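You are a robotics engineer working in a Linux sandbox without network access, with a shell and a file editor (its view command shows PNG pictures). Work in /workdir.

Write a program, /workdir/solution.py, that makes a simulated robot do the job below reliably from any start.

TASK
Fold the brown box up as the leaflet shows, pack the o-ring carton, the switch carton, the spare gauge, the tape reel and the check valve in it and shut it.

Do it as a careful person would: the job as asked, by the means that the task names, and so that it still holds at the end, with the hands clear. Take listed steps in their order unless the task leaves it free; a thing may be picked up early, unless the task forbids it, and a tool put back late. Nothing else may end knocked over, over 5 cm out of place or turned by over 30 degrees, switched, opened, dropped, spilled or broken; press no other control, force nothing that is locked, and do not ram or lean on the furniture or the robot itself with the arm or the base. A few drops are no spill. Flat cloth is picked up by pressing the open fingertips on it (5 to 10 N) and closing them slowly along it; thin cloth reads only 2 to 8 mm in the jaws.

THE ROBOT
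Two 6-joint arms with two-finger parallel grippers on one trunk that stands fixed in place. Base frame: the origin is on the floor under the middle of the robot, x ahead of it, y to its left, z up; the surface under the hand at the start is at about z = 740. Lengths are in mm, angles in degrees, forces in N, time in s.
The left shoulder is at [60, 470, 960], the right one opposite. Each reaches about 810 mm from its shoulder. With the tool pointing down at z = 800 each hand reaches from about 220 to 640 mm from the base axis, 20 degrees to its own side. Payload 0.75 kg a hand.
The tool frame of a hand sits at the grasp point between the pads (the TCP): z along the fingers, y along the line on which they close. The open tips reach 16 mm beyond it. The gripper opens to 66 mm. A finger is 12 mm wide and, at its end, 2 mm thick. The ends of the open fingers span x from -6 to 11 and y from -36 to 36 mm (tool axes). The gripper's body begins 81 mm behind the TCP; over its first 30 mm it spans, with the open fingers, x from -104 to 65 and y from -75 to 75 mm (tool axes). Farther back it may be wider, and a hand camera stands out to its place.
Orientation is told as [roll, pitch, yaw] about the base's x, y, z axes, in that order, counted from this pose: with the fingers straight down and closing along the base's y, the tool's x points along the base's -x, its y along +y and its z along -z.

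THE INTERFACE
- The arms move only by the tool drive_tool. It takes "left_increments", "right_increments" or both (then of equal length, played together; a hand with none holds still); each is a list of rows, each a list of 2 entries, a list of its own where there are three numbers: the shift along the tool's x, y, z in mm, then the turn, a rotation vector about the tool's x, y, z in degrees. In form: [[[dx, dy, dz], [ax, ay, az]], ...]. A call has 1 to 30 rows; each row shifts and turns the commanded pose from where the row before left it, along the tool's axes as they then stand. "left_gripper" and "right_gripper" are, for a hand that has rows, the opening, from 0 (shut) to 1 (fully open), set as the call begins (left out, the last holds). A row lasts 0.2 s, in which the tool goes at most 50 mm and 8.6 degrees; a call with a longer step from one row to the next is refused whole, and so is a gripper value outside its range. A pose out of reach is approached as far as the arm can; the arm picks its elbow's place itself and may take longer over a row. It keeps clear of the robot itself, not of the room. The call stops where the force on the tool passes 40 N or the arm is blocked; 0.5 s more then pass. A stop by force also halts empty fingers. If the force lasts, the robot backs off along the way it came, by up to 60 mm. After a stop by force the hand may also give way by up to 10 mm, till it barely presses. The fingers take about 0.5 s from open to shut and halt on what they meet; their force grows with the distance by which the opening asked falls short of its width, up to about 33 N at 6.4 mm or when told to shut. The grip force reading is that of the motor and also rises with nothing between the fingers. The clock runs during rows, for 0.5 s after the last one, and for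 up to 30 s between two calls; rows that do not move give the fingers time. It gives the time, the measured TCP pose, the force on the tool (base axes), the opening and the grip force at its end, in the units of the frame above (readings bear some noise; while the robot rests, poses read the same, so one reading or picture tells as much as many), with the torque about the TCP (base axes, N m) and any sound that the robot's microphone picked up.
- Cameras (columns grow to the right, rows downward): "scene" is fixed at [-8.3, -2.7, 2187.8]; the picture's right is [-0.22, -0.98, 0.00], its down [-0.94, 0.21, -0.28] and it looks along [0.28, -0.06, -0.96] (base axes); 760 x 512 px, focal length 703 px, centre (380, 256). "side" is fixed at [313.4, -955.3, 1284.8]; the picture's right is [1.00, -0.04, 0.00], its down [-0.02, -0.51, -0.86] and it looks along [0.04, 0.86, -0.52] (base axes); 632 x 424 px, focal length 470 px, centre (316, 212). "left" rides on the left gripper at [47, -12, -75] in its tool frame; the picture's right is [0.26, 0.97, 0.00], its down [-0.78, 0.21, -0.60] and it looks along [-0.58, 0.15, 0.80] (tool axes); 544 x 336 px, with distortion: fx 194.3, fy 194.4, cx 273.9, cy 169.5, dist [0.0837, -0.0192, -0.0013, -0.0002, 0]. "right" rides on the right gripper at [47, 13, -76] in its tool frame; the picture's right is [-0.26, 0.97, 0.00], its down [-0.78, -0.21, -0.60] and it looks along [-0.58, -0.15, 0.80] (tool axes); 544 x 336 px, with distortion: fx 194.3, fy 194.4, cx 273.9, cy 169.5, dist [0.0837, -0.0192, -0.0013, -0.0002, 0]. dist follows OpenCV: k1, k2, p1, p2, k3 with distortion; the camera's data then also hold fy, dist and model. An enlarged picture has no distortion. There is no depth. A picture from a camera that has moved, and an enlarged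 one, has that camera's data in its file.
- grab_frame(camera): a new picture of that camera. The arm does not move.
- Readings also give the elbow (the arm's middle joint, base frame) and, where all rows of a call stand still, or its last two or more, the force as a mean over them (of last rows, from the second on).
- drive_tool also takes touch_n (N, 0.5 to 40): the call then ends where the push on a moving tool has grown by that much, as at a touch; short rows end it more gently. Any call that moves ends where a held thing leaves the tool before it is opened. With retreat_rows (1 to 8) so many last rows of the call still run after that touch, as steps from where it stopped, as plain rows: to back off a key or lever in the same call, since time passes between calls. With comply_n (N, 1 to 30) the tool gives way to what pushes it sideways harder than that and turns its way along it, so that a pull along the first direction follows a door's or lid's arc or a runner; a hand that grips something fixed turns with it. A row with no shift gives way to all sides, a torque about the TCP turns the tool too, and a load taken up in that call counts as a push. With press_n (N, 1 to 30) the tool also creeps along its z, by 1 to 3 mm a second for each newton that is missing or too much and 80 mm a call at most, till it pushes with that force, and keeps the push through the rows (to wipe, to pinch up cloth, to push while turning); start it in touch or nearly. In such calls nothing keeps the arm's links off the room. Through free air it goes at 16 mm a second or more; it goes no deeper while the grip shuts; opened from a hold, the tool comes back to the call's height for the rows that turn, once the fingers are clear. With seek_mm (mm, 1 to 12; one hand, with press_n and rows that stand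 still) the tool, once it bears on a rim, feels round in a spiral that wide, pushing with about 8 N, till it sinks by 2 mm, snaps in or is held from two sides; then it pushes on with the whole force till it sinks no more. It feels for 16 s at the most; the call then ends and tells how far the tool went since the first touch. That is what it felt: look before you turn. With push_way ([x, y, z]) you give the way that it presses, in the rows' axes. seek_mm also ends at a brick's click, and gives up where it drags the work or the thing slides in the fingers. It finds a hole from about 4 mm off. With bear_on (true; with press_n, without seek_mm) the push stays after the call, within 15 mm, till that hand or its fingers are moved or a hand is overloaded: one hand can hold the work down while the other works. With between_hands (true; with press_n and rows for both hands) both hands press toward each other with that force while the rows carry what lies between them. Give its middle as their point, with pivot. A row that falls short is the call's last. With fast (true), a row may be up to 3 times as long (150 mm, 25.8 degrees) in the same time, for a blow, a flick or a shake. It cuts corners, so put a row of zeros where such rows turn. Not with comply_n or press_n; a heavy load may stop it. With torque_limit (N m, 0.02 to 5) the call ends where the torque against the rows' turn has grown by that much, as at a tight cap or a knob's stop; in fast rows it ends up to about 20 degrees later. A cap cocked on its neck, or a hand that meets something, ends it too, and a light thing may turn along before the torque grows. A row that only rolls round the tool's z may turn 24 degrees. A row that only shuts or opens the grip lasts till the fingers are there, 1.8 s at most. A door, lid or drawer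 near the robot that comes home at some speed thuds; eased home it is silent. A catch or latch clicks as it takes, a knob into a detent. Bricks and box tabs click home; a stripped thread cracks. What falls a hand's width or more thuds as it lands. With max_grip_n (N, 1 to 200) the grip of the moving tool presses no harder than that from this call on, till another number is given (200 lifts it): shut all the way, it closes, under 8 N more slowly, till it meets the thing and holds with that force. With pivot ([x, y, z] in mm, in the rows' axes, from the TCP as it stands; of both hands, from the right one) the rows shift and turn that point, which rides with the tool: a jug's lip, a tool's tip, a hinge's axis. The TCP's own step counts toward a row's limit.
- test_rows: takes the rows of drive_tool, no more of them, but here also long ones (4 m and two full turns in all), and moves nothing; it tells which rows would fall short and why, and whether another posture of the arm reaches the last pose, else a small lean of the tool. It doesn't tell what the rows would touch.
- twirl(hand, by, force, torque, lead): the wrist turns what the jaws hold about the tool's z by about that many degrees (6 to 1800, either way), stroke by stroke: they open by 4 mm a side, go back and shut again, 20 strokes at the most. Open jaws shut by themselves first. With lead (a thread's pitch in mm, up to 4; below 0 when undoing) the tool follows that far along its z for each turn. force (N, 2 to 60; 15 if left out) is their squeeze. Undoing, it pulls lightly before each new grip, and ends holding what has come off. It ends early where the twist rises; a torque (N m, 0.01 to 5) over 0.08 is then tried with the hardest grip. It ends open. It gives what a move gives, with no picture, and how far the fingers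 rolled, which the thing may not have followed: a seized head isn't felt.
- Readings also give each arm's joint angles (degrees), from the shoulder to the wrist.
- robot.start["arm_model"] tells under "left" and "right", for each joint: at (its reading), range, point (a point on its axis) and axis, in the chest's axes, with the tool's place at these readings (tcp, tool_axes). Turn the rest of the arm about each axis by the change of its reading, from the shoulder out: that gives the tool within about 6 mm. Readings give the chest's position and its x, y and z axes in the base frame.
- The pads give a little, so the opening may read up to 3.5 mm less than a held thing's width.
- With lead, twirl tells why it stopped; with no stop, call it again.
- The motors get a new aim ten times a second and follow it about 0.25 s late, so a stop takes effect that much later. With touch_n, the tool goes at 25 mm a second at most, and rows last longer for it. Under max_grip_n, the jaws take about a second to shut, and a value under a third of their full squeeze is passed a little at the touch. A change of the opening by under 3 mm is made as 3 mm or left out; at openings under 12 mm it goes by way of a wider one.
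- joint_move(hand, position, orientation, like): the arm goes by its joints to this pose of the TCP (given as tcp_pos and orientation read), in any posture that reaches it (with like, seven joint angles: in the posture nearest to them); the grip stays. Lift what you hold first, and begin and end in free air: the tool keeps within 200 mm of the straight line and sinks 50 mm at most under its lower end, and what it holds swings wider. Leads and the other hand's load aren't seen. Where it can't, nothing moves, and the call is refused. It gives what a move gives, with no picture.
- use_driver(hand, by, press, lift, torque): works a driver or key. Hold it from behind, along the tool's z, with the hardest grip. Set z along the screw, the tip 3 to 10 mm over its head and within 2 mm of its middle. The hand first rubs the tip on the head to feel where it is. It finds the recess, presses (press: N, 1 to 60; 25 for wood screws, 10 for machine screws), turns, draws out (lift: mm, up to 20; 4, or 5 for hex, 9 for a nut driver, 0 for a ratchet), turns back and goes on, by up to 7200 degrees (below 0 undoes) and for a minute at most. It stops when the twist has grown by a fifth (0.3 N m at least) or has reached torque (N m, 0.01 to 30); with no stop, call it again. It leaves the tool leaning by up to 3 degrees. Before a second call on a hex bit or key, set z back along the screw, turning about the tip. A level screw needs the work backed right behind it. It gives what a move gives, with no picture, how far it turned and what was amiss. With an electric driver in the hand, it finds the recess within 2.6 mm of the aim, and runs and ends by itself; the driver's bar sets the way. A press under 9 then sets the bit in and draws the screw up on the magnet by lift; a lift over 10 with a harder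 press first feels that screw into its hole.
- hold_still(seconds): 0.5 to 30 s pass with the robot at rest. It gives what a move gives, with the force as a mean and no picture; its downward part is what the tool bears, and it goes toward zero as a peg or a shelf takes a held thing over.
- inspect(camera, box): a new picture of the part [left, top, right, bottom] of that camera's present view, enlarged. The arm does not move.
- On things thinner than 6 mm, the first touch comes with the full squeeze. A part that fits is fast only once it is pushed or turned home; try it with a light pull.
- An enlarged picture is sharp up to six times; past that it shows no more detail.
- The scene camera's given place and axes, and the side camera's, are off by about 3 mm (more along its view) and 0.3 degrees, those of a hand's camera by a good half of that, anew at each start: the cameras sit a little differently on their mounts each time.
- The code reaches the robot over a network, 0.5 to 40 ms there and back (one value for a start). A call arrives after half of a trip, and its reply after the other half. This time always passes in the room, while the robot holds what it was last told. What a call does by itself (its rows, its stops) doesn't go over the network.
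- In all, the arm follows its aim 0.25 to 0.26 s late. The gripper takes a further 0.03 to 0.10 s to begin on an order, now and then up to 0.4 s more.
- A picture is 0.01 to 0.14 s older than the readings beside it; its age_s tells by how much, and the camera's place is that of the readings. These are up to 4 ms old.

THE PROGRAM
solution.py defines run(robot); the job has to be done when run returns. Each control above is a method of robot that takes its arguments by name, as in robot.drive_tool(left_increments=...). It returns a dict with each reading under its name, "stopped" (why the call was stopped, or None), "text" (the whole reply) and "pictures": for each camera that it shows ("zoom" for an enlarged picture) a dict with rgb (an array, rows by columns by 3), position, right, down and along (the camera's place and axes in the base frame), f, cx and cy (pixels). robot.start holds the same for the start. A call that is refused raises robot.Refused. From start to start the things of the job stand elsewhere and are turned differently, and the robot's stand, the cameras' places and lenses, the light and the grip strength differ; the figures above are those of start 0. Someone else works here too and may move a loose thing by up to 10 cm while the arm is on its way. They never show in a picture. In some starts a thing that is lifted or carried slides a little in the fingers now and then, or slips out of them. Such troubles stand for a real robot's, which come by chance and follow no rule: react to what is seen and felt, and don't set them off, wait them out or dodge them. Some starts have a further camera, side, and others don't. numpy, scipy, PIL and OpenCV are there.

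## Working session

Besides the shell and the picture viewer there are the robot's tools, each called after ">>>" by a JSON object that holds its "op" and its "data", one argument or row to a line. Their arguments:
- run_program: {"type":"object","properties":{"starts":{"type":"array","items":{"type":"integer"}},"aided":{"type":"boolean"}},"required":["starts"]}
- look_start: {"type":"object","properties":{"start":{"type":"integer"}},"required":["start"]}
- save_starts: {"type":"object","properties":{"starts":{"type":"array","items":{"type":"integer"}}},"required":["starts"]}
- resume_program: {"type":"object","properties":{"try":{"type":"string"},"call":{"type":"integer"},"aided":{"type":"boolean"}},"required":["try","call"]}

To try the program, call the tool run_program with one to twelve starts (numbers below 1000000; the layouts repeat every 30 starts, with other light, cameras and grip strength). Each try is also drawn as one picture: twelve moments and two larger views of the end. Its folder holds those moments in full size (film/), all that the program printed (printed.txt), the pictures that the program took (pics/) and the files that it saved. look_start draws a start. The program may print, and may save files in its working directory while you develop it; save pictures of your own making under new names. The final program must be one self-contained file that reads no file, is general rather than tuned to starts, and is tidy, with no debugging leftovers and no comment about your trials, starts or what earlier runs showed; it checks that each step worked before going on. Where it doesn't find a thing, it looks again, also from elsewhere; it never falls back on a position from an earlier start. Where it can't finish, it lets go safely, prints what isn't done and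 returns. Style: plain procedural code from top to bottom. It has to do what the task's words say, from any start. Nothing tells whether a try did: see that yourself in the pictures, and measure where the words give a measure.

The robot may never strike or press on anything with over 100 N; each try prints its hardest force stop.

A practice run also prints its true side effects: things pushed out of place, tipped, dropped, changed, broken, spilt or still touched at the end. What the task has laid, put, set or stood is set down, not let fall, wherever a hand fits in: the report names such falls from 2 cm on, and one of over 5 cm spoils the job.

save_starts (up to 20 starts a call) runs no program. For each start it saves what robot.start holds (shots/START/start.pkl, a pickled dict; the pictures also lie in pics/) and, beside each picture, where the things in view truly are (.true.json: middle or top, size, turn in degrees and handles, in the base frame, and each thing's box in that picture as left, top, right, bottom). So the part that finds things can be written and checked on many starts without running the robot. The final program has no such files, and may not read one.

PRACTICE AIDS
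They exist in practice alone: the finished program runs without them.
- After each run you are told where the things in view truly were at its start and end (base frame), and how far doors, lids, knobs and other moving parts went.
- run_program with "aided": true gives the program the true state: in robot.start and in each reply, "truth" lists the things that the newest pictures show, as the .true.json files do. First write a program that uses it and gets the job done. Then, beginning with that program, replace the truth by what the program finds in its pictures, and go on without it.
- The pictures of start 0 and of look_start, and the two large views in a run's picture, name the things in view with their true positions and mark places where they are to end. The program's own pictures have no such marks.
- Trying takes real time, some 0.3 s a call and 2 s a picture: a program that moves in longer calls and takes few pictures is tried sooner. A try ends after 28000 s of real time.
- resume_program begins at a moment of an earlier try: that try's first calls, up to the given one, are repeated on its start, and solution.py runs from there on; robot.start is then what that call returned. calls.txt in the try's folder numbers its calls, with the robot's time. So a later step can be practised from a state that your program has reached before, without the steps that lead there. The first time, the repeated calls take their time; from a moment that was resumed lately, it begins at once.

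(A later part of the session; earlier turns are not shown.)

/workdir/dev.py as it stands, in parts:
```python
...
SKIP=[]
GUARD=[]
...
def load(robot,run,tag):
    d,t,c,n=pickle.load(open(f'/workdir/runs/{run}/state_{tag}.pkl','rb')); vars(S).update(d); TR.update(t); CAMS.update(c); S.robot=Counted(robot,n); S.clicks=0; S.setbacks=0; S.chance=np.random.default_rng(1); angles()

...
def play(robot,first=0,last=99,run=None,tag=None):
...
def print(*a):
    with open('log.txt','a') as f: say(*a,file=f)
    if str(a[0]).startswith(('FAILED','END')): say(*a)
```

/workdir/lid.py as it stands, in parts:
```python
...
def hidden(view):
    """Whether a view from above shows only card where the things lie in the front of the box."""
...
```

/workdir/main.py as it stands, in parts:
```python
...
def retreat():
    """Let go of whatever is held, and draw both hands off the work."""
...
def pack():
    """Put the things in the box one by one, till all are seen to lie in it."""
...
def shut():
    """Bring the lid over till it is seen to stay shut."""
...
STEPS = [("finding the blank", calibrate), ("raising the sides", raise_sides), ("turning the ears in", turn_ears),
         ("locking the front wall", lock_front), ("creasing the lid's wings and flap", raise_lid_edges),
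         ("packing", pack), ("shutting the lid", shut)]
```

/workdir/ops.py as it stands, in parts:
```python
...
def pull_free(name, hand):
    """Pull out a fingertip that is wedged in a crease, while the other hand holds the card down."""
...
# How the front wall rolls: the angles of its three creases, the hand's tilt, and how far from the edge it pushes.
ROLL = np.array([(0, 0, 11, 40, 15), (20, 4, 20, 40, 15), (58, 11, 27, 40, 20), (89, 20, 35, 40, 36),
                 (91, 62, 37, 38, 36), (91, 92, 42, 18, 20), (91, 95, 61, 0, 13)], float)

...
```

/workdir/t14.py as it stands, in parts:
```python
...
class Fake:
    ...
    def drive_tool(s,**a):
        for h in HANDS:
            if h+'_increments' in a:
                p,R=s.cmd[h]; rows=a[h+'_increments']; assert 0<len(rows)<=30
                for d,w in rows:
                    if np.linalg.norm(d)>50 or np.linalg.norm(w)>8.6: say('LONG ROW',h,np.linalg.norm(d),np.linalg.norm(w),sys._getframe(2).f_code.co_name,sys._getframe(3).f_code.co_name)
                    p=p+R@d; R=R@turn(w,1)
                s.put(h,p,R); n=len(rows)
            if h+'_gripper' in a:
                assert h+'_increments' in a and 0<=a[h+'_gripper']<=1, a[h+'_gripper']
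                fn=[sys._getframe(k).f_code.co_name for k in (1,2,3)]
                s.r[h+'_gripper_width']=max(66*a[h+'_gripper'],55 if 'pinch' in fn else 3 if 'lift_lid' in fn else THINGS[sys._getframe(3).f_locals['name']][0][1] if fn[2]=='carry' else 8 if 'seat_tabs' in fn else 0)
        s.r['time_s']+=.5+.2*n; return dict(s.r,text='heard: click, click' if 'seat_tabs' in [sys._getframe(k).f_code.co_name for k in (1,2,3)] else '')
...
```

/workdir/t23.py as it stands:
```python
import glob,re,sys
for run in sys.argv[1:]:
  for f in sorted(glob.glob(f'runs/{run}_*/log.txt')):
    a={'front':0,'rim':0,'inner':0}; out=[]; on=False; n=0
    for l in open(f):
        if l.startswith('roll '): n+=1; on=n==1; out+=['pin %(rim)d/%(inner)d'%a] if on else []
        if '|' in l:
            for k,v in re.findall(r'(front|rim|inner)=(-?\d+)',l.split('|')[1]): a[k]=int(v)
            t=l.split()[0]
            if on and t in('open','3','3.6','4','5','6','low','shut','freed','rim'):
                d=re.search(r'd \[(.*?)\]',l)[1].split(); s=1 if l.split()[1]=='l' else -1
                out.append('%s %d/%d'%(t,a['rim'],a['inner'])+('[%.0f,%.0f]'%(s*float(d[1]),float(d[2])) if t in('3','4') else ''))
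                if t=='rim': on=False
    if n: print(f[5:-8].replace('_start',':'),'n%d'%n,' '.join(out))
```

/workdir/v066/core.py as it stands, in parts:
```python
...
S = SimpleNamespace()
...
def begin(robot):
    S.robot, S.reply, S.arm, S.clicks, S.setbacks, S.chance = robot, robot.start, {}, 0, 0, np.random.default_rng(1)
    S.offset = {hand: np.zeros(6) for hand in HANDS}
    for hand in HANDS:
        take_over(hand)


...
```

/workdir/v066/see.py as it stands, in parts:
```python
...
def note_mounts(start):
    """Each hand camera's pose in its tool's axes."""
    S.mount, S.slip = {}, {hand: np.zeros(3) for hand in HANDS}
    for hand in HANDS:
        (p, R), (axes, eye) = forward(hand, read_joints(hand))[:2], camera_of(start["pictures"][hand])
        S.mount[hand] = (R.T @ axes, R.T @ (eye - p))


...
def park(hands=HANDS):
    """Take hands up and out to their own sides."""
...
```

```bash
cd /workdir; python3 t23.py 066 063 | cut -c1-200 | head -40
```

```text
066:0 n1 pin -2/16 open 9/37 3 9/37[-1,2] 3.6 25/45 4 45/45[-0,3] 5 80/44 6 96/47 low 96/51 shut 77/92 shut 71/110 freed 80/100 rim 87/92
066:10 n1 pin 0/14 open 9/30 3 12/32[-0,2] 3.6 35/36 4 52/36[-1,3] 5 89/35 6 97/45 low 97/49 shut 89/74 shut 78/90 shut 70/110 freed 81/98 rim 89/91
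066:12 n1 pin -2/15 open 9/37 3 10/37[-3,2] 3.6 24/45 4 40/46[-2,4] 5 78/46 6 96/46 low 96/50 shut 73/107 freed 82/97 rim 86/93
066:14 n1 pin 0/14 open 10/33 3 12/33[-1,2] 3.6 29/38 4 47/38[-1,4] 5 92/34 6 98/44 low 98/51 shut 85/80 shut 67/113 freed 81/98 rim 88/91
066:15 n1 pin 0/18 open 10/38 3 11/38[-3,3] 3.6 28/48 4 43/48[-2,5] 5 82/46 6 96/50 low 96/54 shut 75/106 freed 81/98 rim 90/89
066:16 n1 pin -1/15 open 10/39 3 9/35[-3,3] 3.6 21/46 4 36/51[-2,5] 5 77/50 6 88/57 low 96/57 shut 82/85 shut 70/110 freed 80/99 rim 81/99
066:17 n1 pin -2/11 open 10/34 3 11/34[-3,3] 3.6 29/41 4 44/41[-2,4] 5 84/39 6 97/44 low 97/51 shut 89/74 shut 80/88 shut 71/103 shut 70/110 freed 81/98 rim 92/87
066:2 n1 pin -2/15 open 9/36 3 11/38[-2,3] 3.6 27/46 4 42/47[-2,4] 5 78/46 6 96/47 low 96/52 shut 70/110 freed 81/98 rim 81/98
066:5 n1 pin -1/16 open 10/38 3 10/38[-2,3] 3.6 23/49 4 34/59[-1,4] 5 67/58 6 88/59 low 93/57 shut 70/110 freed 79/100 rim 93/86
066:6 n4 pin -1/17 open 10/39 3 9/36[-5,5] 3.6 15/53 4 17/73[-2,4] 5 14/112 6 14/132 low 11/135 shut 54/124 freed 45/120 rim 33/89
066:7 n1 pin -2/17 open 10/39 3 10/39[-4,4] 3.6 21/50 4 31/58[-2,5] 5 68/57 6 88/57 low 94/57 shut 78/91 shut 70/110 freed 78/100 rim 82/97
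066:8 n1 pin 0/19 open 9/36 3 10/38[-4,4] 3.6 23/49 4 34/58[-2,5] 5 71/56 6 90/57 low 96/57 shut 70/110 freed 81/98 rim 84/95
063:0 n1 pin 10/39 open 8/28 3 12/31[-1,2] 3.6 33/36 4 49/36[-1,5] 5 86/37 6 97/44 low 97/52 shut 72/108 freed 81/98 rim 90/89
063:10 n1 pin 10/37 open 9/28 3 13/31[-1,2] 3.6 36/34 4 55/34[-2,3] 5 92/32 6 98/42 low 98/49 shut 94/67 shut 86/78 shut 70/108 shut 70/110 freed 80/99 rim 88/91
063:12 n1 pin 5/40 open 9/31 3 13/34[-2,1] 3.6 30/38 4 50/38[-2,4] 5 86/36 6 97/44 low 97/49 shut 70/110 freed 81/98 rim 88/91
063:14 n1 pin 12/38 open 10/30 3 12/31[-0,1] 3.6 33/35 4 50/35[-0,4] 5 93/33 6 98/45 low 98/55 shut 72/100 shut 71/109 freed 80/99 rim 81/99
063:15 n1 pin 15/33 open 14/24 3 20/28[-1,2] 3.6 43/30 4 63/30[-1,3] 5 95/29 6 98/46 low 98/49 shut 85/80 shut 70/110 freed 80/99 rim 90/89
063:16 n1 pin 8/41
063:2 n1 pin 10/38 open 9/29 3 13/33[-1,3] 3.6 33/37 4 50/37[-1,4] 5 89/35 6 97/46 low 97/56 shut 71/110 freed 81/98 rim 88/91
063:5 n1 pin 10/39 open 9/31 3 12/33[-0,3] 3.6 31/38 4 48/38[-1,5] 5 88/35 6 97/45 low 97/51 shut 70/110 freed 81/98 rim 85/95
063:6 n1 pin 6/39 open 9/29 3 11/31[-1,3] 3.6 33/36 4 44/36[-1,5] 5 86/34 6 97/51 low 97/51 shut 90/73 shut 81/87 shut 73/100 shut 71/110 freed 80/99 rim 90/89
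063:7 n6 pin 2/17 shut 7/25 shut 1/48
063:8 n1 pin 14/35 open 11/26 3 14/27[-0,2] 3.6 36/32 4 54/32[-1,5] 5 84/39 6 97/47 low 97/55 shut 70/110 freed 81/98 rim 90/89
```

```bash
cd /workdir; sed -i 's/(89, 20, 35, 40, 36),/(89, 20, 35, 40, 39),/; s/(91, 62, 37, 38, 36), (91, 92, 42, 18, 20)/(91, 62, 37, 38, 39), (91, 92, 42, 18, 20)/' ops.py; grep -n -A1 "^ROLL" ops.py; cat solution.py; python3 - <<'E'
import pickle
for s in range(20):
    d=pickle.load(open(f'/workdir/shots/{s}/start.pkl','rb')); t=[t for t in d.get('truth',[]) if t['name']=='brown box']
    print(s,d['left_tcp_pos'],list(d['pictures']))
E
cat boxpose.json | head -c 900; ls runs | grep -E "^06[1-6]" | sed 's/.*start//' | sort -n | uniq -c | tr '\n' ' '
```

```text
385:ROLL = np.array([(0, 0, 11, 40, 15), (20, 4, 20, 40, 15), (58, 11, 27, 40, 20), (89, 20, 35, 40, 39),
386-                 (91, 62, 37, 38, 39), (91, 92, 42, 18, 20), (91, 95, 61, 0, 13)], float)
for f in ('core','box','plan','see','find','ops','pack','lid','main','dev'): exec(open(f'/workdir/{f}.py').read())
def run(robot):
    play(robot)
0 [280.6, 70.4, 1059.4] ['scene', 'right', 'left', 'side']
1 [323.8, 141.8, 988.0] ['scene', 'right', 'left', 'side']
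2 [395.4, 132.0, 971.4] ['scene', 'right', 'left', 'side']
3 [337.4, 103.7, 1004.0] ['scene', 'right', 'left', 'side']
4 [343.4, 83.7, 997.1] ['scene', 'right', 'left', 'side']
5 [287.2, 29.6, 1037.2] ['scene', 'right', 'left', 'side']
6 [339.8, 244.4, 1064.3] ['scene', 'right', 'left', 'side']
7 [278.9, 78.8, 1054.1] ['scene', 'right', 'left', 'side']
8 [334.4, 114.2, 993.9] ['scene', 'right', 'left', 'side']
9 [271.2, 101.0, 1056.5] ['scene', 'right', 'left', 'side']
10 [321.8, 147.7, 1032.3] ['scene', 'right', 'left', 'side']
11 [333.8, 115.0, 1004.9] ['scene', 'right', 'left', 'side']
12 [391.7, 143.5, 972.5] ['scene', 'right', 'left', 'side']
13 [364.5, 204.8, 1017.8] ['scene', 'right', 'left', 'side']
14 [342.1, 88.8, 1038.6] ['scene', 'right', 'left', 'side']
15 [336.2, 109.0, 1034.9] ['scene', 'right', 'left', 'side']
16 [330.7, 123.9, 980.1] ['scene', 'right', 'left', 'side']
17 [420.0, 321.2, 1026.0] ['scene', 'right', 'left', 'side']
18 [320.8, 149.9, 1026.3] ['scene', 'right', 'left', 'side']
19 [335.5, 109.2, 1002.3] ['scene', 'right', 'left', 'side']
{"0": [333.29597468996235, 23.01763876120803, -175.85881089012938], "1": [456.04392070743467, 87.80577152781943, -176.95178177757847], "2": [423.07164515919493, 66.03124512543651, 145.07139009828535], "3": [438.0568926634738, 29.117381903781308, 163.79393670794994], "4": [455.6102443810101, -91.42925325185195, 12.599033057612417], "5": [423.2163572907179, -63.07626367837065, -19.198439797848444], "6": [478.14314954220174, 175.02205666447963, 162.44048662845188], "7": [440.50267491315594, -67.74255122027893, -2.8491385763207635], "8": [410.2458297608608, 28.318141087274505, -166.89432605081507], "9": [454.68709084172343, 92.56642518953555, -174.4529647005388], "10": [408.5122025149736, 97.18972143311973, 157.71901244309373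], "11": [451.2127421324677, 28.680072909780318, 179.7249433974048], "12": [495.00711399611527, 30.569007816773627, 169.9123034027707], "13": [368.88970938930197, 111.83      5 0       1 1       4 2       2 3       2 4       5 5       4 6       5 7       4 8       2 9       3 10       1 11       4 12       1 13       4 14       5 15       4 16       4 17       1 18 
```

```bash
cd /workdir; cat >> main.py <<'E'


def run(robot):
    S.reply = robot.start
    note_mounts(robot.start)
    begin(robot)
    todo, failures = list(STEPS), 0
    while todo and failures < 3:
        try:
            todo[0][1]()
            todo.pop(0)
        except (Trouble, robot.Refused) as trouble:
            print(f"Trouble while {todo[0][0]}: {trouble}")
            failures += 1
            retreat()
    try:
        park()
    except Trouble as trouble:
        print("While taking the hands away:", trouble)
    print("Not done: " + ", ".join(what for what, _ in todo) if todo else "The box is folded, packed and shut.")
E
cat > devrun.py <<'E'


def run(robot):
    x=round(robot.start['left_tcp_pos'][0])
    if x in (337,331): SKIP.append(1)
    GUARD.extend({324:['side+','wing+'],343:['side+','wing+'],321:['flap','inner']}.get(x,[]))
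    play(robot)
E
cat > mkdev.sh <<'E'
cd /workdir; cat core.py box.py plan.py see.py find.py ops.py pack.py lid.py main.py dev.py devrun.py > solution.py
E
sh mkdev.sh; python3 -c "
import ast;ast.parse(open('solution.py').read())"; python3 -m pyflakes solution.py 2>&1 | head
sed -i "s/55 if 'pinch' in fn else/55 if 'pinch' in fn or 'pull_free' in fn else/" t14.py
(timeout 500 python3 t14.py 13 > /tmp/m0.txt 2>&1 &) ; timeout 500 python3 t14.py 4 > /tmp/m5.txt 2>&1; sleep 5; grep -E "guard|LONG|##|lid|Error|Trace|line" /tmp/m0.txt /tmp/m5.txt | cut -c1-170
```

```text
python3.13: No module named pyflakes
/tmp/m0.txt:    guard 1.9 ('right', 84, 35, -20, 35, 0)
/tmp/m0.txt:    guard 2.85 ('right', -84, 70, 20, 35, 0)
/tmp/m0.txt:## raising the sides 340 cpu 11
/tmp/m0.txt:## turning the ears in 764 cpu 50
/tmp/m0.txt:    guard 4.16 ('right', -42, 0, 20, 35, 0)
/tmp/m0.txt:## locking the front wall 903 cpu 4
/tmp/m0.txt:    guard 2.05 ('left', 84, 151, 20, 35, -90)
/tmp/m0.txt:    guard 3.66 ('left', -42, 151, -20, 25, 0)
/tmp/m0.txt:    guard 19.0 ('left', 42, 151, -20, 35, 90)
/tmp/m0.txt:## creasing the lid's wings and flap 1288 cpu 15
/tmp/m0.txt:## packing 1517 cpu 2
/tmp/m0.txt:    lid 0.06 [0, 50, 180] [0, 57, 0]
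/tmp/m0.txt:    lid 0.0 [0, 50, 0] [0, 57, 0]
/tmp/m0.txt:## shutting the lid 1759 cpu 2
/tmp/m5.txt:    guard 2.04 ('left', -84, 70, -20, 25, -90)
/tmp/m5.txt:    guard 2.92 ('left', 84, 70, -20, 35, 0)
/tmp/m5.txt:## raising the sides 397 cpu 12
/tmp/m5.txt:## turning the ears in 828 cpu 51
/tmp/m5.txt:    guard 4.24 ('left', 42, 0, -20, 35, 0)
/tmp/m5.txt:## locking the front wall 967 cpu 4
/tmp/m5.txt:    guard 2.03 ('right', -84, 151, -20, 35, 90)
/tmp/m5.txt:    guard 3.93 ('right', 42, 151, 20, 35, 0)
/tmp/m5.txt:    guard 19.0 ('right', -42, 151, 20, 35, -90)
/tmp/m5.txt:## creasing the lid's wings and flap 1350 cpu 15
/tmp/m5.txt:## packing 1565 cpu 2
/tmp/m5.txt:    lid 0.06 [0, 50, 180] [0, 57, 0]
/tmp/m5.txt:    lid 0.0 [0, 50, 0] [0, 57, 0]
/tmp/m5.txt:## shutting the lid 1807 cpu 2
```

```bash
cd /workdir
mkdir -p v069; cp *.py v069/
```

```text
(no output)
```

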